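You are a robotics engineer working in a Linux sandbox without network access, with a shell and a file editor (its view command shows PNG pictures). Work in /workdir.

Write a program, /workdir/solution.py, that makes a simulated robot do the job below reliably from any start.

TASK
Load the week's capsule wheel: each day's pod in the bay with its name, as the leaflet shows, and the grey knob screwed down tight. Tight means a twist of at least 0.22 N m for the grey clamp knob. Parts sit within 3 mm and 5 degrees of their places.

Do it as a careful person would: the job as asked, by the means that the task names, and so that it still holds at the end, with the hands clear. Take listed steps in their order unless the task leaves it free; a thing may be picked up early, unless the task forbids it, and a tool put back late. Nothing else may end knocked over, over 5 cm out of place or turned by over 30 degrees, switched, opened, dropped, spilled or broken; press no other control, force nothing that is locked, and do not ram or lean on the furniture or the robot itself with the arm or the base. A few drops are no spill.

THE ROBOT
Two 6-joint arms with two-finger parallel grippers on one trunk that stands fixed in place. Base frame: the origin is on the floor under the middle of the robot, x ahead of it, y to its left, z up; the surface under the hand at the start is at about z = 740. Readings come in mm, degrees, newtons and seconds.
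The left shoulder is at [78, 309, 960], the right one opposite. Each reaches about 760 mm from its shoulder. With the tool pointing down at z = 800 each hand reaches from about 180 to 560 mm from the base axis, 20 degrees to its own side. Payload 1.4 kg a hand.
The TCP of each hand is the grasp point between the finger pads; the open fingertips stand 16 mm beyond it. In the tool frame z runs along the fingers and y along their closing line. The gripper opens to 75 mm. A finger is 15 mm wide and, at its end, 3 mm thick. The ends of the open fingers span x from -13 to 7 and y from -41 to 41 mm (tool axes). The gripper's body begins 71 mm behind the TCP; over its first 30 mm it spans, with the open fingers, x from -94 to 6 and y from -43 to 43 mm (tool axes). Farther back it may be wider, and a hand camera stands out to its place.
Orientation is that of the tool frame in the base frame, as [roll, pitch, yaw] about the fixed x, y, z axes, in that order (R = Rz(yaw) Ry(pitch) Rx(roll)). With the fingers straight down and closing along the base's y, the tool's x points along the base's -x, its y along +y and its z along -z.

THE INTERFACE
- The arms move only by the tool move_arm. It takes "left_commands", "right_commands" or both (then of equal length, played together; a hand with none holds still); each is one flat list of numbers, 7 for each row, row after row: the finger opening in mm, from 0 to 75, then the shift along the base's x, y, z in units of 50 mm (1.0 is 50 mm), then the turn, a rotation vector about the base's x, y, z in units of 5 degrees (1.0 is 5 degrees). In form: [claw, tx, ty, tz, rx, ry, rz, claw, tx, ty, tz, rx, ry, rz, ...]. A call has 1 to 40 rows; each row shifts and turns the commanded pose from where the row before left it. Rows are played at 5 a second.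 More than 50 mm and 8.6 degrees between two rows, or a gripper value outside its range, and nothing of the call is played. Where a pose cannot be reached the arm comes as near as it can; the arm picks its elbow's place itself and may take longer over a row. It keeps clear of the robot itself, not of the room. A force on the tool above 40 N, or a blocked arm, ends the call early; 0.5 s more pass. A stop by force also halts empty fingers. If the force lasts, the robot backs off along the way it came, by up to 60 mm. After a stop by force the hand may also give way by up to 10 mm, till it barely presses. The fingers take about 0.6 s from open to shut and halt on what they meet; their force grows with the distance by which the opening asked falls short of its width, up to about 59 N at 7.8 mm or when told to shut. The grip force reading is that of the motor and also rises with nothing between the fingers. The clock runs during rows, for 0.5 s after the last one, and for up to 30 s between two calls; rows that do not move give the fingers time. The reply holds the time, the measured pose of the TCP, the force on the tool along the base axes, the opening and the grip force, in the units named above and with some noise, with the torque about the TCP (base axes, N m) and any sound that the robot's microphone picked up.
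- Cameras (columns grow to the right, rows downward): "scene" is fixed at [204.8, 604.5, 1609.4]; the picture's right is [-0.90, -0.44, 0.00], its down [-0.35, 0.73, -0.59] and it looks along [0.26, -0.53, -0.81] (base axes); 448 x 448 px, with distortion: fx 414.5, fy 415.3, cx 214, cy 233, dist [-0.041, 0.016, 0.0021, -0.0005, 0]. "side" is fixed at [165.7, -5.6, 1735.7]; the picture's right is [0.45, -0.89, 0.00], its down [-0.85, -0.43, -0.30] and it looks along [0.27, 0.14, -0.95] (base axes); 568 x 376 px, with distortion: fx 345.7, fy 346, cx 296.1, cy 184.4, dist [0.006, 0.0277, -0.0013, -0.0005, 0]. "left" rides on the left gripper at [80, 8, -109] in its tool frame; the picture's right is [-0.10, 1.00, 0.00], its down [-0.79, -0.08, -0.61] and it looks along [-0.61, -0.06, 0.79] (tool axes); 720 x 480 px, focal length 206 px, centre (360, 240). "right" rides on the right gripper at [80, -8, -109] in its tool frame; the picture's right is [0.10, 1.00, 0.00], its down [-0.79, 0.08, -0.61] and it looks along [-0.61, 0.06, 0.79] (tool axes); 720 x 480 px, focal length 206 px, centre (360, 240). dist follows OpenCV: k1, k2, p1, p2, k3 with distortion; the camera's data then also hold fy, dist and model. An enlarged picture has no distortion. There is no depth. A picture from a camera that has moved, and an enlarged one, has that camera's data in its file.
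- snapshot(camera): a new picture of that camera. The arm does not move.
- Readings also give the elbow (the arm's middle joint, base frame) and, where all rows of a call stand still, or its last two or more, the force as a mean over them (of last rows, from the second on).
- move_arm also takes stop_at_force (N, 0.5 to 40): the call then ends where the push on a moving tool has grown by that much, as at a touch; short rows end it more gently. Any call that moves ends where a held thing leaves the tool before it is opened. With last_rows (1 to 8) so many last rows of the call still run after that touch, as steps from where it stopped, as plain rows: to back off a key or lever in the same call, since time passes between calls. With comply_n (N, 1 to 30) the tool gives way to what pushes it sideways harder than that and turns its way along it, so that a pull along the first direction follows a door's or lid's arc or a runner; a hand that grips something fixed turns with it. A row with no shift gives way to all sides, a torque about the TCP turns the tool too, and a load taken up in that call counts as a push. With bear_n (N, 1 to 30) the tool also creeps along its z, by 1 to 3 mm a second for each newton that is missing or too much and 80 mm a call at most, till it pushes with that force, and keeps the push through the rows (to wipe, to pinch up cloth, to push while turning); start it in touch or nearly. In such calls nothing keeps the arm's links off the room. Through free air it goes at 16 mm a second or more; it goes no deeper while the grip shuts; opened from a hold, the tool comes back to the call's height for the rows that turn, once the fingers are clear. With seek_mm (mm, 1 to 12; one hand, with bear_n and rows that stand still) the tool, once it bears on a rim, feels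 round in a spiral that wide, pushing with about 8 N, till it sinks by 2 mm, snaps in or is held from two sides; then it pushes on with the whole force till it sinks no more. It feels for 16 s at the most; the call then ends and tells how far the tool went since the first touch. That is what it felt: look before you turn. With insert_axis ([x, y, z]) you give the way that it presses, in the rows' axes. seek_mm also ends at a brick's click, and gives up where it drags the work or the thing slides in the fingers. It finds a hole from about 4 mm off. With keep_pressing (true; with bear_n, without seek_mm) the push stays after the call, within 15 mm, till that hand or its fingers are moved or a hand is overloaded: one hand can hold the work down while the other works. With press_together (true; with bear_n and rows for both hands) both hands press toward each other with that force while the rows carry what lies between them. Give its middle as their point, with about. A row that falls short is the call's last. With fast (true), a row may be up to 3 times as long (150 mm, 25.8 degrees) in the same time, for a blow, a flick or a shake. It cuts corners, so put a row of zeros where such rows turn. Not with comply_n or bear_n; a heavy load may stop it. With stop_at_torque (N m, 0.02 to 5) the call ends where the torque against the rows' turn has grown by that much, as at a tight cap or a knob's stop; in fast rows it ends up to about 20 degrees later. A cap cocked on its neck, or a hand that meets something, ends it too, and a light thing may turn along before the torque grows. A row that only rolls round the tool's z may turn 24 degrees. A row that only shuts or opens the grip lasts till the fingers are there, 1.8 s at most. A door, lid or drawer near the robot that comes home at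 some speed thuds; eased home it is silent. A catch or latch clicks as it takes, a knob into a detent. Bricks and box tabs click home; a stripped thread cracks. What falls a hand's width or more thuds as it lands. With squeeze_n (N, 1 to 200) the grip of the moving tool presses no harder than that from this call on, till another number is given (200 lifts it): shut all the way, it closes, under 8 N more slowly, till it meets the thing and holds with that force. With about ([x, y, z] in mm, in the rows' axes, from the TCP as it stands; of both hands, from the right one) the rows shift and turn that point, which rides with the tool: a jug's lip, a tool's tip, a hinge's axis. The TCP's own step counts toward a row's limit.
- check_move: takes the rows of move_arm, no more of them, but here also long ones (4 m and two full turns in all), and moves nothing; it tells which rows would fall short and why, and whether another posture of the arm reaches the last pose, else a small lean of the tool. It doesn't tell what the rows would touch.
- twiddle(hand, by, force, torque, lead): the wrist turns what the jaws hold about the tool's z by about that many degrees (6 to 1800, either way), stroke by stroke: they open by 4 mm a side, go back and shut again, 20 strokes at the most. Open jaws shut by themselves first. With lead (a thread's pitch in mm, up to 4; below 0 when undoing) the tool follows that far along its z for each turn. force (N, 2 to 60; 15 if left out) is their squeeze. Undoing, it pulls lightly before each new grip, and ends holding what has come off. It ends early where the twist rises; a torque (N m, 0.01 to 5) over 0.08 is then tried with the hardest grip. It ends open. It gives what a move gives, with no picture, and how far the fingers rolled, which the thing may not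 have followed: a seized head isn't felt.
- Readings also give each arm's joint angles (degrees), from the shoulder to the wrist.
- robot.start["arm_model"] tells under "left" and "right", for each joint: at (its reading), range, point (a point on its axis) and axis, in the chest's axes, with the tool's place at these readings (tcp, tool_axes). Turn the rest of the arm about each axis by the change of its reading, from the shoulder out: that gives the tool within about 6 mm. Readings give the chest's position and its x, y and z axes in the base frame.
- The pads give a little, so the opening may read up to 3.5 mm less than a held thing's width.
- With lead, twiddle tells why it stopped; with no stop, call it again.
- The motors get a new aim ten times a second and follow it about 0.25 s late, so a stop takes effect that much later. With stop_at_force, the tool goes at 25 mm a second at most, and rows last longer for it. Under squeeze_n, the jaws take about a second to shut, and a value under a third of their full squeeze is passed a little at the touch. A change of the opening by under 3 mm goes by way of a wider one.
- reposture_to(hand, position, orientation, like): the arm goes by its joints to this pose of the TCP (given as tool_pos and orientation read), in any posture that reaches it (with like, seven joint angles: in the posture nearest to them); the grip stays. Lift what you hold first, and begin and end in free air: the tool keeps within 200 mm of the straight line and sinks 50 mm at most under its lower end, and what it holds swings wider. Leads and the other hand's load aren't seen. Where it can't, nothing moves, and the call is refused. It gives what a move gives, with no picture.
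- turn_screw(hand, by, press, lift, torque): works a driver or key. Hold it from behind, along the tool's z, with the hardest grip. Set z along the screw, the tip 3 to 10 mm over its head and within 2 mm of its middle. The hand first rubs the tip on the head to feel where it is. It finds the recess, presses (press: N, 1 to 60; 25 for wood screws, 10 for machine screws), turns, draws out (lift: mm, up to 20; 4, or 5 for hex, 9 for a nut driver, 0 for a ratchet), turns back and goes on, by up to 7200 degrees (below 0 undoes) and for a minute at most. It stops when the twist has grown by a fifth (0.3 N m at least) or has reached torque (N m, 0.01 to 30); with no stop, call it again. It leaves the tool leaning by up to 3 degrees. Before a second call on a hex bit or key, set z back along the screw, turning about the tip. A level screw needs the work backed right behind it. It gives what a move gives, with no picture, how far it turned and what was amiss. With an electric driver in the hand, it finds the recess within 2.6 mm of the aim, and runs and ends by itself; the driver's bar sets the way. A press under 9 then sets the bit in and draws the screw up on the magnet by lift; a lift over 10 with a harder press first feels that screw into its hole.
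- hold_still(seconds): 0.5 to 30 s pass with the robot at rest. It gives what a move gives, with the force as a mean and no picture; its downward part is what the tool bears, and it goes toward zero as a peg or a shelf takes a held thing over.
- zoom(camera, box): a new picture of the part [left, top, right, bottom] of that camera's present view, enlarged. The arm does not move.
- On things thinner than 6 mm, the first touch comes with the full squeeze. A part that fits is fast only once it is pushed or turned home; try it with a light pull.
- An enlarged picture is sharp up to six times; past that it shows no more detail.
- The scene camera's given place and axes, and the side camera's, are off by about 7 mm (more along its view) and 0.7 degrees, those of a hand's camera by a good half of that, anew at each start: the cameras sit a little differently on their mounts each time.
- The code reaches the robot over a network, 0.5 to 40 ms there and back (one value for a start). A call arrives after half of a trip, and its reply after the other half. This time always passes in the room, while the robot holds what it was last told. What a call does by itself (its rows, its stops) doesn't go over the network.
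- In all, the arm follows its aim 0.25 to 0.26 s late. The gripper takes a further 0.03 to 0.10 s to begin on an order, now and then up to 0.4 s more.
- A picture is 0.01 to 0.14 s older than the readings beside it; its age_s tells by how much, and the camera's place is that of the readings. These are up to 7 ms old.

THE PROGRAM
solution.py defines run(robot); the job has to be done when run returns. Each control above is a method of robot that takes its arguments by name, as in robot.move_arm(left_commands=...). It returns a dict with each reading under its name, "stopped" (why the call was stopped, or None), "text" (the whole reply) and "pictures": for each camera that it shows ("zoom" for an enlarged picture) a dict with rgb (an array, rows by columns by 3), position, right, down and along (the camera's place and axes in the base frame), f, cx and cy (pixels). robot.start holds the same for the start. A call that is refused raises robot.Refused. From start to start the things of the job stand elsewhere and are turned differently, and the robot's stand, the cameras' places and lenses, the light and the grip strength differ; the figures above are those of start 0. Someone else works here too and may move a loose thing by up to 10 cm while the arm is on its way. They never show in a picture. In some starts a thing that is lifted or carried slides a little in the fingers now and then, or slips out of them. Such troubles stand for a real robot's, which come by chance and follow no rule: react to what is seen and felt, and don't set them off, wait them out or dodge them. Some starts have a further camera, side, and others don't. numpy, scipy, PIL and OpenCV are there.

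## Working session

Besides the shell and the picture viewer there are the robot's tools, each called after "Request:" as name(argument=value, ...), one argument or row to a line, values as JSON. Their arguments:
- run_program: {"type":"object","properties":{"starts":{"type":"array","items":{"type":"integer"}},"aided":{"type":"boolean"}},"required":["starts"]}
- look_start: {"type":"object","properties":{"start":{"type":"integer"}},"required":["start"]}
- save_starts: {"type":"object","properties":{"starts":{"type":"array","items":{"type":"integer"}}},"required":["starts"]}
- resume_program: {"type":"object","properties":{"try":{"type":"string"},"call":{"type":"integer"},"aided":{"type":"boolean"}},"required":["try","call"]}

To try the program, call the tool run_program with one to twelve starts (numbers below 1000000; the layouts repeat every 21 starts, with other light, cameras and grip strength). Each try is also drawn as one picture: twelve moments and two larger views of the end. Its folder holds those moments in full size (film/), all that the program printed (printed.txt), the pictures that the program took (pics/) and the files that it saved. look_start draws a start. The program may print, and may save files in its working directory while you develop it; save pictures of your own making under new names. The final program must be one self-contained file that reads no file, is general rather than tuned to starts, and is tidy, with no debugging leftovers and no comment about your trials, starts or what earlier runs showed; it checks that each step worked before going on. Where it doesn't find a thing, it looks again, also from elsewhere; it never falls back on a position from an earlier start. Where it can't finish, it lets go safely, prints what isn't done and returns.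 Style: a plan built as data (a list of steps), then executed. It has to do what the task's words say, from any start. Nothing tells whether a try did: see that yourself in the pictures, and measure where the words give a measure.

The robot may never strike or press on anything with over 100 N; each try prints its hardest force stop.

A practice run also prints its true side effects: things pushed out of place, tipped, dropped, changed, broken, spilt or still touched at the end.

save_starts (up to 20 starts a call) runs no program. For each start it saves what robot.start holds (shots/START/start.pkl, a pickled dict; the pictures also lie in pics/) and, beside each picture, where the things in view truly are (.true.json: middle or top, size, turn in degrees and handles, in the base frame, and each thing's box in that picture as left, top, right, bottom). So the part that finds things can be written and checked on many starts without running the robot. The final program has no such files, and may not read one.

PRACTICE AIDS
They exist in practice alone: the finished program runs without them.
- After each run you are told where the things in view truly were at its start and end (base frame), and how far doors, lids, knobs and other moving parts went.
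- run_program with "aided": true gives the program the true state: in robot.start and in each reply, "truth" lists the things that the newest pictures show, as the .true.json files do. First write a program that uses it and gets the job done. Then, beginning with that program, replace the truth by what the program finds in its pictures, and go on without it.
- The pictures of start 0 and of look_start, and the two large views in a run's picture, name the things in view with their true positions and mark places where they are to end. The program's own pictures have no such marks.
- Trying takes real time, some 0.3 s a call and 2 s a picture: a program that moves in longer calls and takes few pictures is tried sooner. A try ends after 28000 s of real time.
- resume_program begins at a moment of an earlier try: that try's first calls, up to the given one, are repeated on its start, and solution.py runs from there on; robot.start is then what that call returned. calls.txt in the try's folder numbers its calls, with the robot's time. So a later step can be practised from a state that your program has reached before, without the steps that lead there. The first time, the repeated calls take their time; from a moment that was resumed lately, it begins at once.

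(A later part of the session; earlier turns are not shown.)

```bash
cd /workdir; cat src/h_*.py src/i_*.py src/j_*.py
```

```text
# ---------------------------------------------------------------- planning a part's way home

HOVER = 40.0
PICK_ROOM, PLACE_ROOM = 9.0, 4.0  # the gap beside a part for each open finger


def clearance(poses, cloud, solids):
    """For each pose, how far the cloud of points stays from the solids."""
    points = apply(poses, cloud)
    return np.min([solid.distance(points).min(-1) for solid in solids], axis=0)


def resting(part, rotation, spot):
    """The part's pose when it stands, so turned, on a spot of the board or the table."""
    return pose(np.asarray(spot) - (part.cloud @ rotation.T)[:, 2].min() * UP, rotation)


def way_in(tool):
    """The direction in which open fingers come and go: upward, but between their own planes."""
    closing = tool[..., :3, 1]
    return unit(UP - closing * closing[..., 2:])


def opening_for(width, room):
    return float(min(width + 2 * room, WIDE))


class Transfer:
    """One pick and place: who holds the part how (the tool in the part's frame), and where it goes."""

    def __init__(self, arm, part, grip, width, target, final):
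        self.arm, self.part, self.grip, self.width, self.target, self.final = arm, part, grip, width, target, final

    def tool_for(self, place):
        return place @ self.grip

    @property
    def place(self):
        """Where the part is while it is held."""
        return self.arm.pose @ inv(self.grip)


class Planner:
    """Finds the cheapest chain of transfers from a part's place to its goal. Between two
    transfers the part stands on a free spot, where either arm can take it anew."""

    def __init__(self, arms, scene, part, held=None):
        self.arms, self.part, self.held, self.board = arms, part, held, scene.board
        self.obstacles = scene.obstacles(part)
        grips = part.grips
        self.grips = grips if held is None else Grips([*grips.poses, held.grip], [*grips.widths, held.width], [*grips.costs, 0])

    def stands(self):
        """Poses in which the part could stand on free spots, and a cost for how crowded they are."""
        on_board = [(x, y, 0) for x in (-65, -20, 25, 70) for y in range(-270, 271, 30)]
        on_table = [(BOARD_LOW[0] - 55, y, TABLE) for y in range(-270, 271, 45)]
        spots = apply(self.board, on_board + on_table)
        room = clearance(pose(spots + 3 * UP), np.zeros((1, 3)), self.obstacles[2:]) - self.part.radius
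        chosen = []
        for i in np.argsort(norm(spots[:, :2] + (60, 0)) - 2 * np.minimum(room, 45)):
            if room[i] > 14 and len(chosen) < 10 and (norm(spots[chosen] - spots[i]) > 65).all():
                chosen.append(i)
        rests = self.part.rests[:1] if tilt_of(self.part.pose) < 45 else self.part.rests
        stands = [(resting(self.part, turn(2, yaw) @ rest, spots[i]), max(40 - room[i], 0) / 100)
                  for i in chosen for rest in rests for yaw in range(0, 360, 30)]
        return [place for place, _ in stands], np.array([cost for _, cost in stands])

    def reach_costs(self, arm, places, least_room):
        """The cost of each grip at each place, by the hand's slant and the joints' room."""
        tools = places[:, None] @ self.grips.poses
        slant, askew = 180 - tilt_of(tools), np.degrees(np.arcsin(np.minimum(np.abs(tools[..., 2, 1]), 1)))
        likely = (slant < 66) & (askew < 40)
        room = np.minimum(arm.room(tools[likely]), arm.room(shifted(tools[likely], HOVER * UP)) + 1)
        costs = np.full(likely.shape, np.inf)
        costs[likely] = np.where(room > least_room, 0.06 * np.maximum(10 - room, 0) + 0.6 * np.maximum(3 - room, 0), np.inf)
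        return costs + 0.5 + (slant / 55) ** 2 + (askew / 40) ** 2 + self.grips.costs / 2

    def aversion(self, arm, failures):
        """A grip like one that has failed costs more."""
        costs = np.zeros(len(self.grips.costs))
        for failure in failures:
            unlike = norm((self.grips.poses - failure.grip)[:, :3, :3].reshape(-1, 9))
            costs += 0.5 * (failure.arm is arm) * np.exp(-(unlike / 0.5) ** 2)
        return costs

    def goal_costs(self, arm):
        """The camera should look down on the goal. A pod goes in by its parallel faces, and
        level if it can; the knob needs room for a first turn."""
        goals = self.part.goals
        sight = (goals[:, None] @ self.grips.poses)[..., 2, :3] @ unit(arm.mount[:3, 3])
        costs = (np.maximum(np.degrees(np.arccos(sight)) - 50, 0) / 25) ** 2 + self.aversion(arm, self.part.bad_fits)
        if isinstance(self.part, Pod):
            costs += 0.1 * Pod.LEANS[:, None] + np.where(self.grips.widths == Pod.DEPTH, 0, np.inf)
            return costs + self.reach_costs(arm, goals, 0)
        return costs + np.maximum(*(self.reach_costs(arm, goals @ pose(rotation=turn(2, -angle)), 0) for angle in (0, FIRST_TURN)))

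    def clutter_costs(self, arm, place, grips, final):
        """The cost of how closely the hand passes other things, for some grips at one place."""
        tools, costs = place @ self.grips.poses[grips], np.empty(len(grips))
        for width in np.unique(self.grips.widths[grips]):
            same = self.grips.widths[grips] == width
            cloud = gripper_cloud(opening_for(width, PLACE_ROOM if final else PICK_ROOM), arm.mount)
            free = np.min([clearance(shifted(tools[same], lift * way_in(tools[same])), cloud, self.obstacles)
                           for lift in (0, 15)], axis=0)
            own = clearance(tools[same], cloud, [solid.moved(place) for solid in self.part.solids])
            tight = (np.maximum((3.5 if final else 8) - free, 0) / 5) ** 2 + 1.5 * np.maximum(0.5 - free, 0)
            costs[same] = np.where((free > -3) & (own > 0), tight, np.inf)
        return costs

    def first_costs(self, arm):
        """A held part stays in its grip."""
        if self.held:
            return np.r_[np.full(len(self.grips.costs) - 1, np.inf), 0 if arm is self.held.arm else np.inf]
        return self.reach_costs(arm, self.part.pose[None], -2)[0] + self.aversion(arm, self.part.bad_picks)

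    def next_transfer(self, home=True):
        """The first transfer of the way home, or else of the way to any free spot; None if there is none."""
        stands, crowding = self.stands()
        places = np.array([self.part.pose, *stands, *self.part.goals])
        first_goal = len(stands) + 1
        costs = np.stack([np.vstack([self.first_costs(arm), self.reach_costs(arm, places[1:first_goal], 0) + crowding[:, None],
                                     self.goal_costs(arm)]) for arm in self.arms], 1)
        checked = {(0, hand) for hand in range(len(self.arms)) if self.held}
        while True:
            remaining = np.where((np.arange(len(places)) >= first_goal) == home, 0, np.inf)
            for _ in range(5 if home else 1):
                onward = (costs[1:] + remaining[1:, None, None]).min(0)
                if home:
                    remaining[:first_goal] = (costs[:first_goal] + onward).min((1, 2))
            if np.isinf((costs[0] + onward).min()):
                return None
            legs, at = [], 0
            while not legs or (home and at < first_goal and len(legs) < 5):
                hand, grip = np.unravel_index((costs[at] + onward).argmin(), onward.shape)
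                legs.append((at, 1 + (costs[1:, hand, grip] + remaining[1:]).argmin(), hand, grip))
                at = legs[-1][1]
            unchecked = {(place, hand) for start, end, hand, _ in legs for place in (start, end)} - checked
            if not unchecked:
                _, end, hand, grip = legs[0]
                return Transfer(self.arms[hand], self.part, self.grips.poses[grip], self.grips.widths[grip],
                                places[end], end >= first_goal)
            for at, hand in unchecked:
                grips = np.flatnonzero(np.isfinite(costs[at, hand]))
                costs[at, hand, grips] += self.clutter_costs(self.arms[hand], places[at], grips, at >= first_goal)
            checked |= unchecked


# ---------------------------------------------------------------- finding things in a picture

REACHES = (4, 3, 2, 1.5, 1.2)
FAR_REACHES = (8, 6, *REACHES)
WHEEL_SPREAD = (20, 20, 20, 8, 8, 8)
WORK_ZONE = np.array([(200, -650), (830, 750)])  # in the robot's base frame


def find_discs(view, arm, height, radii):
    """The spots of the work zone, at that height, that best show a level round outline, with its radius."""
    cell = min(radii) / 20
    spots = apply(arm.base, np.stack(np.meshgrid(*(np.arange(*span, cell) for span in WORK_ZONE.T), 0), -1)[:, :, 0])
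    spots[..., 2] = height
    points = apply(inv(arm.camera), spots)
    light = cv2.GaussianBlur(np.log(view.colours(view.pixels(points)) + 25), (0, 0), 1.0)
    slope = np.gradient(light, axis=1) + 1j * np.gradient(light, axis=0)
    field = (slope ** 2).sum(-1) / ((np.abs(slope) ** 2).sum(-1) + 0.02 ** 2) * view.shows(points)
    offset = np.add.outer(1j * np.arange(-35, 36), np.arange(-35, 36))
    scores = []
    for radius in radii:
        band = np.exp(-(np.abs(offset) - radius / cell) ** 2 / 2)
        kernel = band / band.sum() * np.exp(2j * np.angle(offset))
        scores.append(cv2.filter2D(field.real, -1, kernel.real) + cv2.filter2D(field.imag, -1, kernel.imag))
    score = np.max(scores, axis=0)
    peaks = np.argwhere((score == cv2.dilate(score, np.ones((21, 21)))) & (score > 0.15))
    peaks = [tuple(peak) for peak in sorted(peaks, key=lambda peak: -score[tuple(peak)])]
    blockers = arm.blockers()
    return [(spots[peak], radii[np.argmax([layer[peak] for layer in scores])]) for peak in peaks
            if not any(solid.hides(np.zeros(3), points[peak]) for solid, _ in blockers)]


def track(view, guess, edges_of, blockers, spread, reach):
    """Fit a thing's edges after searching sideways for them, up to the reach."""
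    edges = edges_of(inv(guess)[:3, 3]).seen(view, guess, blockers)
    if len(edges.points) < 24:
        return Fit(guess)
    start = best_shift(view, guess, edges[::2], grid(reach, max(1, reach / 22)), max(0.7, reach / 30))
    return fit_edges(view, start, edges_of, blockers, spread, FAR_REACHES)


def fit_whole_wheel(view, guess, blockers):
    """Fit the wheel however it is turned: the walls fix it up to a bay, the red dots mark Monday."""
    rim = fit_edges(view, guess, rim_edges, blockers, (40, 40, 40, 6, 6, 0.01), (24, 18, 12, 8, 6)).pose
    fit = max((track(view, start @ pose(rotation=turn(2, yaw)), wheel_edges, blockers, WHEEL_SPREAD, 14)
               for start in (guess, rim) for yaw in np.arange(0, BAY_ANGLE, 6.5)), key=lambda fit: fit.share)
    fit = fit_edges(view, fit.pose, wheel_edges, blockers, WHEEL_SPREAD, FAR_REACHES)
    bays = fit.pose @ pose(rotation=turn(2, BAY_ANGLE * np.arange(7)))
    colours = view.colours(view.pixels(apply(bays, RED_DOTS)))
    redness = (colours[..., 0] / (colours[..., 1:].max(-1) + 10)).min(1)
    return bays[redness.argmax()] if fit.share > 0.4 and redness.max() > 1.1 * np.sort(redness)[-2] else None


def white_of(view, wheel):
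    """The camera's colour cast, from the white rim of the wheel."""
    points = apply(wheel, ring(84, BAY_FLOOR, 70))
    colours = view.colours(view.pixels(points[view.shows(points)]))
    colours = colours[(colours.max(1) < 250) & (colours.min(1) > 0.55 * colours.max(1))]
    if len(colours) < 10:
        return np.ones(3)
    white = np.median(colours[colours.sum(1) >= np.median(colours.sum(1))], axis=0)
    return white / white.max()


def tinted(pod, colours, white, strictness=1.0):
    """Which pixels of a picture have the pod's colour."""
    hue, saturation, value = cv2.split(cv2.cvtColor(colours / np.float32(255 * white), cv2.COLOR_RGB2HSV))
    return ((np.abs((hue - pod.hue + 180) % 360 - 180) < pod.hue_spread)
            & (saturation > strictness * pod.saturation) & (value > 0.1))


class Blob:
    """The outline of a patch of colour, measured in mm as if it lay at the given height."""

    def __init__(self, view, camera, hull, height):
        rays = view.rays(hull)
        self.axes = Rotation.align_vectors([unit(rays.min(0) + rays.max(0))], [UP])[0].as_matrix()
        sight = camera[:3, :3] @ self.axes[:, 2]
        self.distance = (height - camera[2, 3]) / min(sight[2], -0.05)
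        self.spot = camera[:3, 3] + self.distance * sight
        self.outline = (rays @ self.axes)[:, :2] / (rays @ self.axes)[:, 2:] * self.distance
        self.misfit = abs(np.log((cv2.contourArea(np.float32(self.outline)) + 1) / 2300))


def pod_blobs(view, camera, white, pod, height):
    """The patches that have the pod's colour and about its size, the likeliest first."""
    smooth, blobs = cv2.GaussianBlur(view.rgb, (0, 0), 0.8), []
    brush = np.ones((1 + 2 * int(view.focal / 400),) * 2, np.uint8)
    for strictness in (0.8, 1.0, 1.2, 1.45):
        mask = cv2.morphologyEx(np.uint8(tinted(pod, smooth, white, strictness)), cv2.MORPH_OPEN, brush)
        contours = cv2.findContours(mask, cv2.RETR_EXTERNAL, cv2.CHAIN_APPROX_SIMPLE)[0]
        blobs += [Blob(view, camera, cv2.convexHull(contour)[:, 0], height) for contour in contours
                  if cv2.contourArea(contour) > 12]
    return sorted((blob for blob in blobs if blob.misfit < 1.3), key=lambda blob: blob.misfit)


def pod_attitudes():
    """The ways a pod may lie, each with the corners of its patch of colour and how unusual it is.
    In the first ones only the top shows its colour; the sides are in the shade."""
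    core = np.array([(x, side * y, z) for x, y in ((18.3, 29.8), (-18.3, 12.1))
                     for side in (1, -1) for z in (12.3, -12.3)])  # the pod less its rounding
    rotations, corners, oddities = [turn(2, np.arange(0, 360, 5))], 72 * [core[::2].repeat(2, 0)], 72 * [0.1]
    for rest, tilts in zip(Pod.rests[::2], ((0, 10, 20, 30, 45), (0, 15), (0, 15))):
        for tilt in tilts:
            for way in np.arange(0, 360, 30 if tilt > 15 else 45) if tilt else [0]:
                rotations.append(turn(2, np.arange(0, 360, 5)) @ turn(2, way) @ turn(1, tilt) @ turn(2, -way) @ rest)
                corners += 72 * [core]
                oddities += 72 * [0.15 * (tilt > 0) + 0.15 * (tilt > 30) + 0.15 * (rest[2, 2] < 0.5)]
    return np.concatenate(rotations), np.array(corners), np.array(oddities)


ATTITUDES, PATCH_CORNERS, ODDITIES = pod_attitudes()


def pod_guesses(blob, camera, count):
    """Distinct poses (camera frame) in which a pod is as wide as the blob in every direction."""
    ways = ring(1, 0, 36)[:, :2]
    rotations = blob.axes.T @ camera[:3, :3].T @ ATTITUDES
    corners = PATCH_CORNERS @ rotations.transpose(0, 2, 1)
    models = ((corners[..., :2] / (1 + corners[..., 2:] / blob.distance)) @ ways.T).max(1) + 1.7
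    seen = (blob.outline @ ways.T).max(0)
    centred = np.eye(36) - ways @ ways.T / 18
    shapes, shape = models @ centred, seen @ centred
    scales = (shapes @ shape / (shapes ** 2).sum(1))[:, None]
    costs = norm(shape - scales * shapes) / 6 + ODDITIES + 3 * np.abs(np.log(scales[:, 0]))
    middles = np.c_[(seen - scales * models) @ ways / 18, np.full(len(scales), blob.distance)] / scales
    poses, guesses = pose(middles @ blob.axes.T, blob.axes @ rotations), []
    for T in poses[np.argsort(costs)[:400]]:
        if len(guesses) < count and all(norm(gap(T, other)[3:]) > 22 for other in guesses):
            guesses.append(T)
    return guesses


POD_LABEL = np.array([(x, y * (18 + 0.45 * x), Pod.HALF) for x in np.linspace(-12, 16, 15) for y in np.linspace(-1, 1, 15)])


def colours_at(view, points, blockers):
    keep = in_sight(view, points, blockers)
    return view.colours(view.pixels(points))[keep]


def lid_up(view, T, blockers, known):
    """A pod's outline is the same either way up; the white name tells the lid from the base."""
    flipped = T @ pose(rotation=turn(0, 180))
    if known is not None:
        return T if T[:3, 2] @ known[:3, 2] > 0 else flipped
    facing, averted = (T, flipped) if inv(T)[2, 3] > 0 else (flipped, T)
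    colours = colours_at(view, apply(facing, POD_LABEL), blockers)
    if len(colours) < 80:
        return facing
    low, high = np.percentile(colours.min(1), (25, 93))
    return facing if high - low > 0.15 * (high + 20) else averted


# ---------------------------------------------------------------- what is known of the table

class Scene:
    def __init__(self):
        self.pods = [Pod(day, index, *colour) for index, (day, *colour) in enumerate(WEEK)]
        self.knob = Knob()
        self.parts = [*self.pods, self.knob]
        self.board, self.held = np.eye(4), None

    def solids(self, without=None):
        if self.held:
            self.held.part.pose = self.held.place
        return [solid.moved(part.pose) for part in self.parts
                if part is not without and part.pose is not None for solid in part.solids]

    def obstacles(self, without=None):
        """The table and the board, then all that stands on them."""
        return [solid.moved(self.board) for solid in (*SURFACES, PIN, LEAFLET)] + WHEEL + self.solids(without)

    def blockers(self, arm, without=None, fixed=POST):
        camera = inv(arm.camera)
        return arm.blockers() + [(solid.moved(camera), 1.5) for solid in fixed + self.solids(without)]

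    # The wheel

    def see_wheel(self, arm):
        """Look at the wheel where it is expected and calibrate the arm by it; returns the view."""
        guess, blockers = inv(arm.camera), self.blockers(arm)
        if len(wheel_edges(arm.camera[:3, 3]).seen(arm.wide, guess, blockers).points) < 85:
            return None
        view = arm.zoom(ring(WHEEL_RADIUS + 15, 10, 12))
        fit = fit_edges(view, guess, wheel_edges, blockers, WHEEL_SPREAD, REACHES)
        if fit.share < 0.85:
            fit = max(fit, track(view, guess, wheel_edges, blockers, WHEEL_SPREAD, 33), key=lambda fit: fit.share)
            fit = fit_edges(view, fit.pose, wheel_edges, blockers, WHEEL_SPREAD, REACHES)
        turned = norm(gap(guess, fit.pose)[3:]) > 4
        if fit.share < 0.65 or (turned and fit.count < 130):
            return None
        arm.learn(fit)
        return view

    def find_wheel(self, arm):
        """Search all that the arm sees for the wheel; returns where it stood in the world so far."""
        for spot, radius in find_discs(arm.snapshot(), arm, BAY_FLOOR, range(84, 135, 5))[:3]:
            view, blockers = arm.zoom(ring(radius + 25, 0, 12) + spot), arm.blockers()
            middle = spot + (1 - WHEEL_RADIUS / radius) * (arm.camera[:3, 3] - spot)
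            T = fit_whole_wheel(view, inv(arm.camera) @ pose(middle - BAY_FLOOR * UP), blockers)
            if T is None:
                continue
            blockers += [(solid.moved(T @ part.pose), 1.5) for part in self.parts if part.placed for solid in part.solids]
            fit = fit_edges(view, T, wheel_edges, blockers, WHEEL_SPREAD, REACHES)
            if fit.share > 0.6:
                found = arm.camera @ fit.pose
                found = pose(found[:3, 3] * (1, 1, 0), turn(2, heading_of(found)))
                arm.rebase(found)
                arm.learn(fit)
                arm.white = white_of(view, fit.pose)
                return found

    def check_bays(self, arm, view):
        """Take every pod that the view shows out of its seat as loose again; returns those seen seated."""
        seated = []
        for pod in self.pods:
            guess, blockers = inv(arm.camera) @ pod.goal, self.blockers(arm, pod, WHEEL)
            if pod.placed and len(Pod.edges(inv(guess)[:3, 3]).seen(view, guess, blockers).points) > 50:
                fit = fit_edges(view, guess, Pod.edges, blockers, (3, 3, 3, 3, 3, 3), REACHES)
                if fit.share > 0.5 and pod.is_home(arm.camera @ fit.pose, arm.camera):
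                    seated.append(pod)
                else:
                    pod.placed = False
        return seated

    # The loose parts

    def measure(self, arm, part, spot, known=None):
        """Enlarge a spot and fit the part there; returns the fit in the world, or None."""
        view, camera = arm.zoom(np.r_[ring(55, -12, 8), ring(55, 20, 8)] + spot), arm.camera
        blockers = self.blockers(arm, part, WHEEL)
        guess = inv(camera) @ (pose(spot) if known is None else known)
        fits = [] if known is None else [fit_edges(view, guess, part.edges, blockers, part.spread, REACHES)]
        if not fits or fits[0].share < 0.85:
            if part is self.knob or known is not None:
                fits.append(track(view, guess, part.edges, blockers, part.spread, 22))
            if part is not self.knob:
                blobs = [blob for blob in pod_blobs(view, camera, arm.white, part, spot[2]) if norm(blob.spot - spot) < 60]
                fits += [fit_edges(view, start, Pod.edges, blockers, part.spread, REACHES)
                         for blob, count in zip(blobs, (4, 2, 1)) for start in pod_guesses(blob, camera, count)]
        for fit in sorted((fit for fit in fits if fit.share > part.least_share), key=lambda fit: -fit.share * fit.count ** 0.25):
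            if part is self.knob:
                return Fit(camera @ fit.pose, fit.share, fit.count)
            colours = colours_at(view, apply(fit.pose, 0.6 * Pod.cloud), blockers)
            if len(colours) > 10 and tinted(part, colours[None], arm.white, 0.6).mean() > 0.4:
                return Fit(camera @ lid_up(view, fit.pose, blockers, None if known is None else guess), fit.share, fit.count)

    def grounded(self, arm, part, T):
        """From afar the distance is the least certain: slide T along the line of sight till it rests."""
        sight = T[:3, 3] - arm.camera[:3, 3]
        poses = pose(T[:3, 3] + np.linspace(-0.06, 0.06, 61)[:, None] * sight, T[:3, :3])
        obstacles = self.obstacles(part)
        touching = clearance(poses, part.cloud, obstacles[:2] + WHEEL[:1]) < 0
        if touching[0]:
            return None
        if norm(T[:2, 3]) > WHEEL_RADIUS and touching.any():
            return poses[touching.argmax()]
        return T if clearance(T[None], part.cloud, obstacles)[0] < 10 else None

    def candidates(self, arm, view, part):
        """The spots of a wide view that may hold the part, the likeliest first."""
        if part is self.knob:
            spots = [spot + (norm(spot[:2]) < WHEEL_RADIUS) * (1 - part.radius / radius) * (arm.camera[:3, 3] - spot)
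                     for spot, radius in find_discs(view, arm, 0, (38.5, 41, 44, 47))]
        else:
            spots = [blob.spot for blob in pod_blobs(view, arm.camera, arm.white, part, 10)]
        chosen = []
        for spot in spots:
            own = apply(inv(arm.base), spot)[:2]
            in_zone = ((WORK_ZONE[0] < own) & (own < WORK_ZONE[1])).all()
            printed = apply(inv(self.board), spot)[0] > BOARD_HIGH[0] + 35
            if in_zone and not printed and all(norm(spot - other) > 25 for other in chosen):
                chosen.append(spot)
        return chosen[:4]

    def search(self, arms, parts):
        """Locate the parts from where the arms stand, and note how well each of them was seen."""
        views = [arm.snapshot() for arm in arms]
        for part in parts:
            sightings = [(rank + norm(spot - arm.camera[:3, 3]) / 400, arm, spot) for arm, view in zip(arms, views)
                         for rank, spot in enumerate(self.candidates(arm, view, part))]
            for _, arm, spot in sorted(sightings, key=lambda sighting: sighting[0]):
                if part.certainty >= 1 or part.placed:
                    break
                fit = self.measure(arm, part, spot)
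                T = fit and self.grounded(arm, part, fit.pose)
                if T is not None and (certainty := min(fit.share / 0.83, fit.count / 85)) > part.certainty:
                    part.pose, part.certainty = T, certainty
                    if part.is_home(T, arm.camera):
                        part.settle(T)
```

```bash
cd /workdir; cat src/k_*.py src/l_*.py src/m_*.py
```

```text
# ---------------------------------------------------------------- handling the parts

DOWN = np.diag([-1.0, 1.0, -1.0])


def pointing(position, heading, slant, roll=0.0):
    """The tool slanted from straight down toward the heading; unrolled, its camera is underneath."""
    return pose(position, turn(2, heading) @ turn(1, -slant) @ DOWN @ turn(2, roll))


class Worker:
    """Moves the two arms about the scene: to look, to pick, and to put down."""

    LOOKOUTS = ((310, 200, 1040, 27), (330, 340, 1030, 20), (370, 170, 1000, 20), (260, 260, 1010, 12))
    PARKING = (280, 450, 1020, 20)  # each: ahead, to the arm's own side, height and slant

    def __init__(self, robot):
        self.arms, self.scene = [Arm(robot, side) for side in ("left", "right")], Scene()
        self.middle = 0.0  # how far to the left the work lies
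        self.lookouts = collections.deque(self.LOOKOUTS)

    def travel(self, arm, T):
        """Swing the hand over to T, raised as far as needed to pass everything."""
        held = self.scene.held if self.scene.held and self.scene.held.arm is arm else None
        cloud = gripper_cloud(max(arm.width, arm.claw), arm.mount)
        if held:
            cloud = np.r_[cloud, apply(inv(held.grip), held.part.cloud)]
        obstacles = self.scene.obstacles(held and held.part)
        low, high = arm.linkage.limits.T - arm.errors[arm.ZERO]
        start, goal = arm.joints, np.clip(arm.joints_for(T), low, high)

        def raised(lift):
            return np.clip(np.array([start, goal]) + (0, -lift, 0, lift, 0, 0), low, high)

        def cost(lift):
            over = np.linspace(*raised(lift), 16)
            path = np.r_[np.linspace(start, over[0], 3), over, np.linspace(over[-1], goal, 3)]
            free = clearance(np.array([arm.truly(q, arm.errors) for q in path]), cloud, obstacles)
            return (np.maximum(25 - free, 0) ** 2).sum() + 10 * lift

        lift = min((0, 2, 4, 7, 11, 16, 22), key=cost)
        arm.stop_check(arm.follow([*raised(lift), goal], 30 if held else 38, still=2))
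        arm.trim()

    def withdraw(self, arm, post, middle=0.0):
        ahead, aside, height, slant = post
        T = arm.base @ pointing((ahead, middle + (aside if arm.side == "left" else -aside), height), 0, slant)
        if norm(gap(arm.pose, T)) > 50 and arm.room(T) > 0:
            self.travel(arm, T)

    def make_way(self, arm):
        for other in self.arms:
            if other is not arm:
                self.withdraw(other, self.PARKING)

    def take_lookouts(self, lookout):
        for arm in sorted(self.arms, key=lambda arm: norm(arm.pose[:2, 3])):
            arm.claw = NARROW
            self.withdraw(arm, lookout, self.middle)

    def nearest_first(self, spot):
        return sorted(self.arms, key=lambda arm: norm(apply(arm.base, arm.linkage.base) - spot))

    def overlook(self, arm, roll, distance, spot=20 * UP):
        """Point the hand at a spot, by default the wheel, as steeply as the arm allows; False if it can't."""
        heading = np.degrees(np.arctan2(*(spot - apply(arm.base, arm.linkage.base))[1::-1]))
        for slant in range(20, 60, 5):
            T = pointing(spot, heading, slant, roll) @ pose(-distance * UP)
            if arm.room(T) > 6:
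                self.make_way(arm)
                self.travel(arm, T)
                return True
        return False

    def survey(self, wanted):
        """Find the wheel and all loose parts anew. If the wanted one is not seen, look from
        elsewhere; if it is seen poorly, look from closer."""
        scene = self.scene
        for part in scene.parts:
            part.certainty = 0.0
        for lookout in self.lookouts:
            self.take_lookouts(lookout)
            arms = [arm for arm in self.arms if self.get_bearings(arm)]
            scene.search(arms, [part for part in scene.parts if not part.placed])
            if wanted.certainty:
                break
        else:
            raise Setback(f"the {wanted.name} is nowhere to be seen")
        for arm in self.nearest_first(wanted.pose[:3, 3]):
            if wanted.certainty < 1 and not wanted.placed and self.overlook(arm, 0, 130, wanted.pose[:3, 3]):
                scene.search([arm], [wanted])

    def get_bearings(self, arm):
        view = self.scene.see_wheel(arm)
        if view:
            if not self.scene.knob.placed:
                self.scene.check_bays(arm, view)
            return True
        moved = self.scene.find_wheel(arm)
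        if moved is not None and arm is self.arms[0]:
            self.scene.board = inv(moved) @ self.scene.board
        return moved is not None

    # Picking and putting down

    def plan(self, part, home=True):
        return Planner(self.arms, self.scene, part, self.scene.held).next_transfer(home)

    def pick(self, transfer):
        """Take hold of a part and lift it; returns False if it no longer lies as was planned."""
        arm, part = transfer.arm, transfer.part
        self.make_way(arm)
        arm.claw = opening_for(transfer.width, PICK_ROOM)
        tool = transfer.tool_for(part.pose)
        self.travel(arm, shifted(tool, HOVER * way_in(tool)))
        self.scene.see_wheel(arm)
        if self.relocate(arm, part) > 15:
            return False
        part.bad_picks.append(transfer)
        correction = np.zeros(6)
        for attempt in range(5):
            tool = transfer.tool_for(part.pose)
            arm.approach(nudged(tool, correction), 25 * way_in(tool))
            correction += 0.7 * np.clip(gap(arm.pose, tool), -4, 4)
            self.recheck(arm, part)
            miss = gap(transfer.grip, inv(part.pose) @ arm.pose)
            if norm(miss[:3]) < 3.5 + 0.7 * attempt and norm(miss[3:]) < 5:
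                break
        else:
            raise Setback(f"the fingers did not get round the {part.name}")
        arm.stop_check(arm.set_claw(0))
        if abs(arm.width - transfer.width + 0.5) > 4:
            raise Setback(f"the fingers did not close on the {part.name}")
        self.scene.held = transfer
        transfer.grip = inv(part.pose) @ arm.pose
        arm.stop_check(arm.glide(shifted(arm.pose, HOVER * UP)))
        self.see_held()
        part.bad_picks.pop()
        return True

    def relocate(self, arm, part):
        """Measure a part from close by; returns how far it is from where it was thought to be."""
        seen = self.scene.measure(arm, part, part.pose[:3, 3], part.pose)
        if seen is None:
            raise Setback(f"the {part.name} is not where it was")
        change, part.pose = norm(gap(part.pose, seen.pose)), seen.pose
        return change

    def recheck(self, arm, part):
        """With the fingers round a part the camera may be level with it, and then misjudges its
        distance and its tilt; those are taken in only a little."""
        before = part.pose
        self.relocate(arm, part)
        change, sight = gap(before, part.pose), unit((before - arm.camera)[:3, 3])
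        change[:3] += (2 * np.tanh(change[:3] @ sight / 4) - change[:3] @ sight) * sight
        part.pose = nudged(before, change * (1, 1, 1, 0.2, 0.2, 0.7))

    def see_held(self):
        """Measure how the part sits in the fingers; returns how far it has slid."""
        held = self.scene.held
        if held.arm.width < 15:
            raise Setback(f"the {held.part.name} has slipped out")
        held.part.pose = held.place
        change = self.relocate(held.arm, held.part)
        held.grip = inv(held.part.pose) @ held.arm.pose
        return change

    def release(self, room):
        """Open the fingers, and take them up and away."""
        held, arm = self.scene.held, self.scene.held.arm
        held.part.pose, self.scene.held = held.place, None
        arm.set_claw(opening_for(held.width, room))
        arm.stop_check(arm.glide(shifted(arm.pose, HOVER * way_in(arm.pose)), 10))

    def stand(self, target):
        held, arm = self.scene.held, self.scene.held.arm
        self.travel(arm, shifted(held.tool_for(target), 30 * UP))
        self.scene.see_wheel(arm)
        self.see_held()
        arm.stop_check(arm.glide(shifted(held.tool_for(target), -2 * UP), 6))
        self.release(PICK_ROOM)
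        held.part.bad_picks.clear()

    def need_wheel(self, arm):
        if not self.scene.see_wheel(arm):
            raise Setback("the wheel is not where it was")

    def line_up(self, target, rise, within):
        """Lower the held part to the target again and again, till it arrives close enough to it."""
        held, arm, correction = self.scene.held, self.scene.held.arm, np.zeros(6)
        for attempt in range(8):
            tool = held.tool_for(target)
            arm.approach(nudged(tool, correction), rise * UP)
            correction += 0.7 * gap(arm.pose, tool)
            self.need_wheel(arm)
            miss = gap(held.place, target)
            if norm(miss[:2]) < within * (1 + attempt / 12) and norm(miss[3:]) < 2.5:
                return
        raise Setback(f"the {held.part.name} could not be lined up")

    def fit_in(self, target, depth, within):
        """Carry the held part over its place, which is that deep, and sink it in. The distance from the
        camera is the least certain, and a part that touches skids away from the camera, so the aim
        is a little short, and varies from try to try."""
        held, arm = self.scene.held, self.scene.held.arm
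        held.part.bad_fits.append(held)
        height = lambda: held.place[2, 3] - target[2, 3]
        self.travel(arm, shifted(held.tool_for(target), (depth + 30) * UP))
        for bias in (-0.5, -1.3, 0, 1, -2):
            self.need_wheel(arm)
            self.see_held()
            sight = unit((held.place - arm.camera)[:3, 3] * (1, 1, 0))
            self.line_up(shifted(target, (depth + 4) * UP + bias * within * sight), 26, within)
            for aim, expected in ((depth - 5.5, depth - 1), (-5, 2.5)):
                arm.stop_check(arm.shift((aim - height()) * UP, 4))
                self.scene.see_wheel(arm)
                if height() > expected:
                    break
            else:
                return
            arm.stop_check(arm.shift((depth + 33 - height()) * UP))
        raise Setback(f"the {held.part.name} does not go in")

    def recover(self):
        """Put down what is held, on a free spot if possible, and get the hands clear."""
        held = self.scene.held
        self.lookouts.rotate(-1)
        if held and held.arm.width > 15:
            with contextlib.suppress(Setback):
                held.arm.glide(shifted(held.arm.pose, max(75 - held.place[2, 3], 0) * UP))
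                aside = self.plan(held.part, home=False)
                if aside:
                    self.stand(aside.target)
        if self.scene.held:
            if held.arm.width > 15:
                held.arm.glide(shifted(held.arm.pose, -max(held.place[2, 3] - 10, 0) * UP), 6, stop_at_force=15)
            held.part.pose, self.scene.held = None, None
        for arm in self.arms:
            if arm.claw == 0:
                arm.set_claw(opening_for(arm.width, PLACE_ROOM + 2))
            if arm.pose[2, 3] < 70:
                arm.glide(shifted(arm.pose, HOVER * way_in(arm.pose)), 10)


# ---------------------------------------------------------------- the steps of the job

FIRM_TWIST = 0.34  # N m: the 0.22 asked for, plus what the joints' friction may add to the reading
PRESS = 26.0  # an aim this far below the knob presses on it with about 8 N
SWING_OPENING = 54.0


class Job(Worker):
    def __init__(self, robot):
        super().__init__(robot)
        self.calibrated, self.inspected, self.twist = [], False, 0.0

    def calibrate(self):
        """Let each arm find the wheel and see it from several postures."""
        for arm in self.arms:
            if arm in self.calibrated:
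                continue
            self.make_way(arm)
            for lookout in self.LOOKOUTS:
                self.withdraw(arm, lookout, self.middle)
                if not arm.knows_mount:
                    arm.find_fingers(arm.snapshot())
                if self.scene.find_wheel(arm) is not None:
                    break
            else:
                raise Setback("the wheel is nowhere to be seen")
            self.middle = inv(arm.base)[1, 3]
            for roll, distance in ((0, 200), (60, 160), (-60, 130)):
                if self.overlook(arm, roll, distance):
                    self.scene.see_wheel(arm)
            self.calibrated.append(arm)

    def fetch(self, part):
        """Get the part into a grip in which it can go to its goal, standing it down to change
        grips. Returns that goal, or None if the part turns out to be there already."""
        self.survey(part)
        for _ in range(10):
            if part.placed:
                return None
            transfer = self.plan(part) or self.plan_clearing(part)
            if not self.pick(transfer):
                continue
            onward = self.plan(transfer.part, home=transfer.part is part)
            if onward is None:
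                raise Setback(f"there is no way to put the {transfer.part.name} down")
            if onward.final:
                return onward.target
            self.stand(onward.target)
            self.survey(part)
        raise Setback(f"the {part.name} could not be brought to the wheel")

    def plan_clearing(self, part):
        """A transfer that takes a close neighbour out of the way."""
        for other in self.scene.parts:
            if other is not part and not other.placed and other.pose is not None \
                    and norm(other.pose[:3, 3] - part.pose[:3, 3]) < 120:
                transfer = self.plan(other, home=False)
                if transfer:
                    return transfer
        raise Setback(f"there is no way to take hold of the {part.name}")

    def seat(self, pod):
        self.inspected = False
        goal = self.fetch(pod)
        if goal is None:
            return
        arm = self.scene.held.arm
        self.fit_in(goal, WALL_TOP - BAY_FLOOR, within=1.2)
        self.release(PLACE_ROOM)
        pod.settle(goal)
        self.lookouts = collections.deque(self.LOOKOUTS)
        view = self.scene.see_wheel(arm)
        if view:
            self.scene.check_bays(arm, view)

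    def inspect(self):
        """Before the knob covers them, see that every pod is down in its bay."""
        unseen = set(self.scene.pods)
        for roll, arm in itertools.product((0, 60, -60), sorted(self.arms, key=lambda arm: norm(arm.pose[:2, 3]))):
            view = self.overlook(arm, roll, 120) and self.scene.see_wheel(arm)
            unseen -= set(self.scene.check_bays(arm, view) if view else [])
            if not any(pod.placed for pod in unseen):
                self.inspected = not unseen
                return
        raise Setback("not every pod could be seen")

    def mount(self):
        knob = self.scene.knob
        goal = self.fetch(knob)
        if goal is None:
            return
        held, arm = self.scene.held, self.scene.held.arm
        self.fit_in(shifted(goal, -Knob.LEAD_IN * UP), Knob.LEAD_IN, within=0.8)
        self.stroke(arm, held.grip, heading_of(goal), heading_of(goal) - FIRST_TURN, held.place[2, 3] - 7)
        self.release(PICK_ROOM)
        knob.settle(knob.pose)

    def stroke(self, arm, grip, start, end, height, **options):
        """Swing a hand that is round the knob's hub about the stud, from one heading to another."""
        headings = np.linspace(start, end, int(abs(end - start) / 8) + 2)
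        return arm.follow([arm.joints_for(T @ grip) for T in pose(height * UP, turn(2, headings))], 20, **options)

    def best_swing(self):
        """The arm and the grip that can swing farthest about the stud, with the first and last heading."""
        headings, obstacles, options = np.arange(-360, 361, 5), self.scene.obstacles(self.scene.knob), []
        for arm, slant in itertools.product(self.arms, range(-45, 46, 5)):
            grip = pointing((Knob.TOP - 3) * UP, 0, slant) @ pose(-PAD)
            tools = pose(POD_TOP * UP, turn(2, headings)) @ grip
            fine = np.minimum(arm.room(shifted(tools, -PRESS * UP)), arm.room(shifted(tools, 10 * UP))) > 8
            if fine.any():
                fine[fine] = clearance(tools[fine], gripper_cloud(SWING_OPENING, arm.mount), obstacles) > 3
            marks = np.flatnonzero(np.diff(np.r_[False, fine, False])).reshape(-1, 2)
            for first, last in headings[marks - (0, 1)]:
                span, middle = min(last - first, 150), (first + last) / 2
                if span >= 40:
                    merit = span + 0.1 * (last - first) - 2 * abs(slant)
                    options.append((merit, arm, grip, middle + span / 2, middle - span / 2))
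        if not options:
            raise Setback("neither hand can swing about the stud")
        return max(options, key=lambda option: option[0])[1:]

    def tighten(self):
        """Run the knob down stroke by stroke, with a new grip each time, till it is tight."""
        arm, grip, start, end = self.best_swing()
        at_start = lambda height: pose(height * UP, turn(2, start))
        self.make_way(arm)
        arm.claw = SWING_OPENING
        self.travel(arm, at_start(self.scene.knob.pose[2, 3] + 30) @ grip)
        careful = False
        for _ in range(int(4000 / (start - end))):
            height = self.knob_height(arm)
            if norm(gap(arm.pose, at_start(height) @ grip)[:3]) > 4:
                arm.approach(at_start(height) @ grip, 20 * UP)
            arm.stop_check(arm.set_claw(0))
            if abs(arm.width - 2 * Knob.HUB) > 4:
                raise Setback("the fingers did not close on the knob")
            taken = inv(at_start(height)) @ arm.pose
            if careful or height < POD_TOP + 0.8:
                self.twist = self.careful_stroke(arm, taken, start, end, height)
                careful = False
            else:
                careful = bool(self.stroke(arm, taken, start, end, height - 8, stop_at_torque=0.3))
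            arm.relax()
            arm.set_claw(SWING_OPENING)
            if self.twist >= FIRM_TWIST:
                arm.glide(shifted(arm.pose, HOVER * UP), 10)
                return
            reached = end + heading_of(arm.pose @ inv(pose(rotation=turn(2, end)) @ grip))
            arm.stop_check(self.stroke(arm, grip, reached, start, height + 1))
        raise Setback("the knob does not come tight")

    def knob_height(self, arm):
        """See that the knob is on the stud, and how high."""
        knob = self.scene.knob
        arm.doubt_wheel()
        self.need_wheel(arm)
        knob.placed = False
        self.relocate(arm, knob)
        if not knob.is_home(knob.pose, arm.camera):
            raise Setback("the knob is not on the stud")
        knob.settle(knob.pose)
        return knob.pose[2, 3]

    def careful_stroke(self, arm, grip, start, end, height):
        """Turn in short steps while pressing the wheel onto the board; returns the twist reached."""
        headings, twists = np.arange(start, end - 1, -5), [0.0]
        for here, there in zip(headings, headings[1:]):
            arm.stop_check(self.stroke(arm, grip, here, there, height - PRESS))
            twists.append(arm.reading("moment")[2])
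            if min(twists[-2:]) > 1.25 * FIRM_TWIST or min(twists[-4:]) > FIRM_TWIST:
                return min(twists[-2:])
        return 0.0

    def clear(self):
        for arm in sorted(self.arms, key=lambda arm: norm(arm.pose[:2, 3])):
            self.withdraw(arm, self.PARKING)


# ---------------------------------------------------------------- the plan

Step = collections.namedtuple("Step", "name action done")
ATTEMPTS = 7  # for each step


def make_plan(job):
    scene = job.scene
    return [
        Step("find the wheel", job.calibrate, lambda: len(job.calibrated) == len(job.arms)),
        *(Step(f"put the {pod.name} in its bay", functools.partial(job.seat, pod), lambda pod=pod: pod.placed)
          for pod in scene.pods),
        Step("check the pods", job.inspect, lambda: job.inspected),
        Step("set the knob on the stud", job.mount, lambda: scene.knob.placed),
        Step("screw the knob down tight", job.tighten, lambda: job.twist >= FIRM_TWIST),
    ]


def run(robot):
    """Always works on the first step that is not done, so that one which came undone is done again."""
    job = Job(robot)
    plan, attempts = make_plan(job), collections.Counter()
    while (step := next((step for step in plan if not step.done()), None)) and attempts[step.name] < ATTEMPTS:
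        attempts[step.name] += 1
        try:
            step.action()
        except (Setback, robot.Refused) as trouble:
            print(f"Setback in '{step.name}': {trouble}")
            job.recover()
    with contextlib.suppress(Setback):
        job.clear()
    undone = [step.name for step in plan if not step.done()]
    print("Not done: " + "; ".join(undone) if undone else "The wheel is loaded and the knob is tight.")
```

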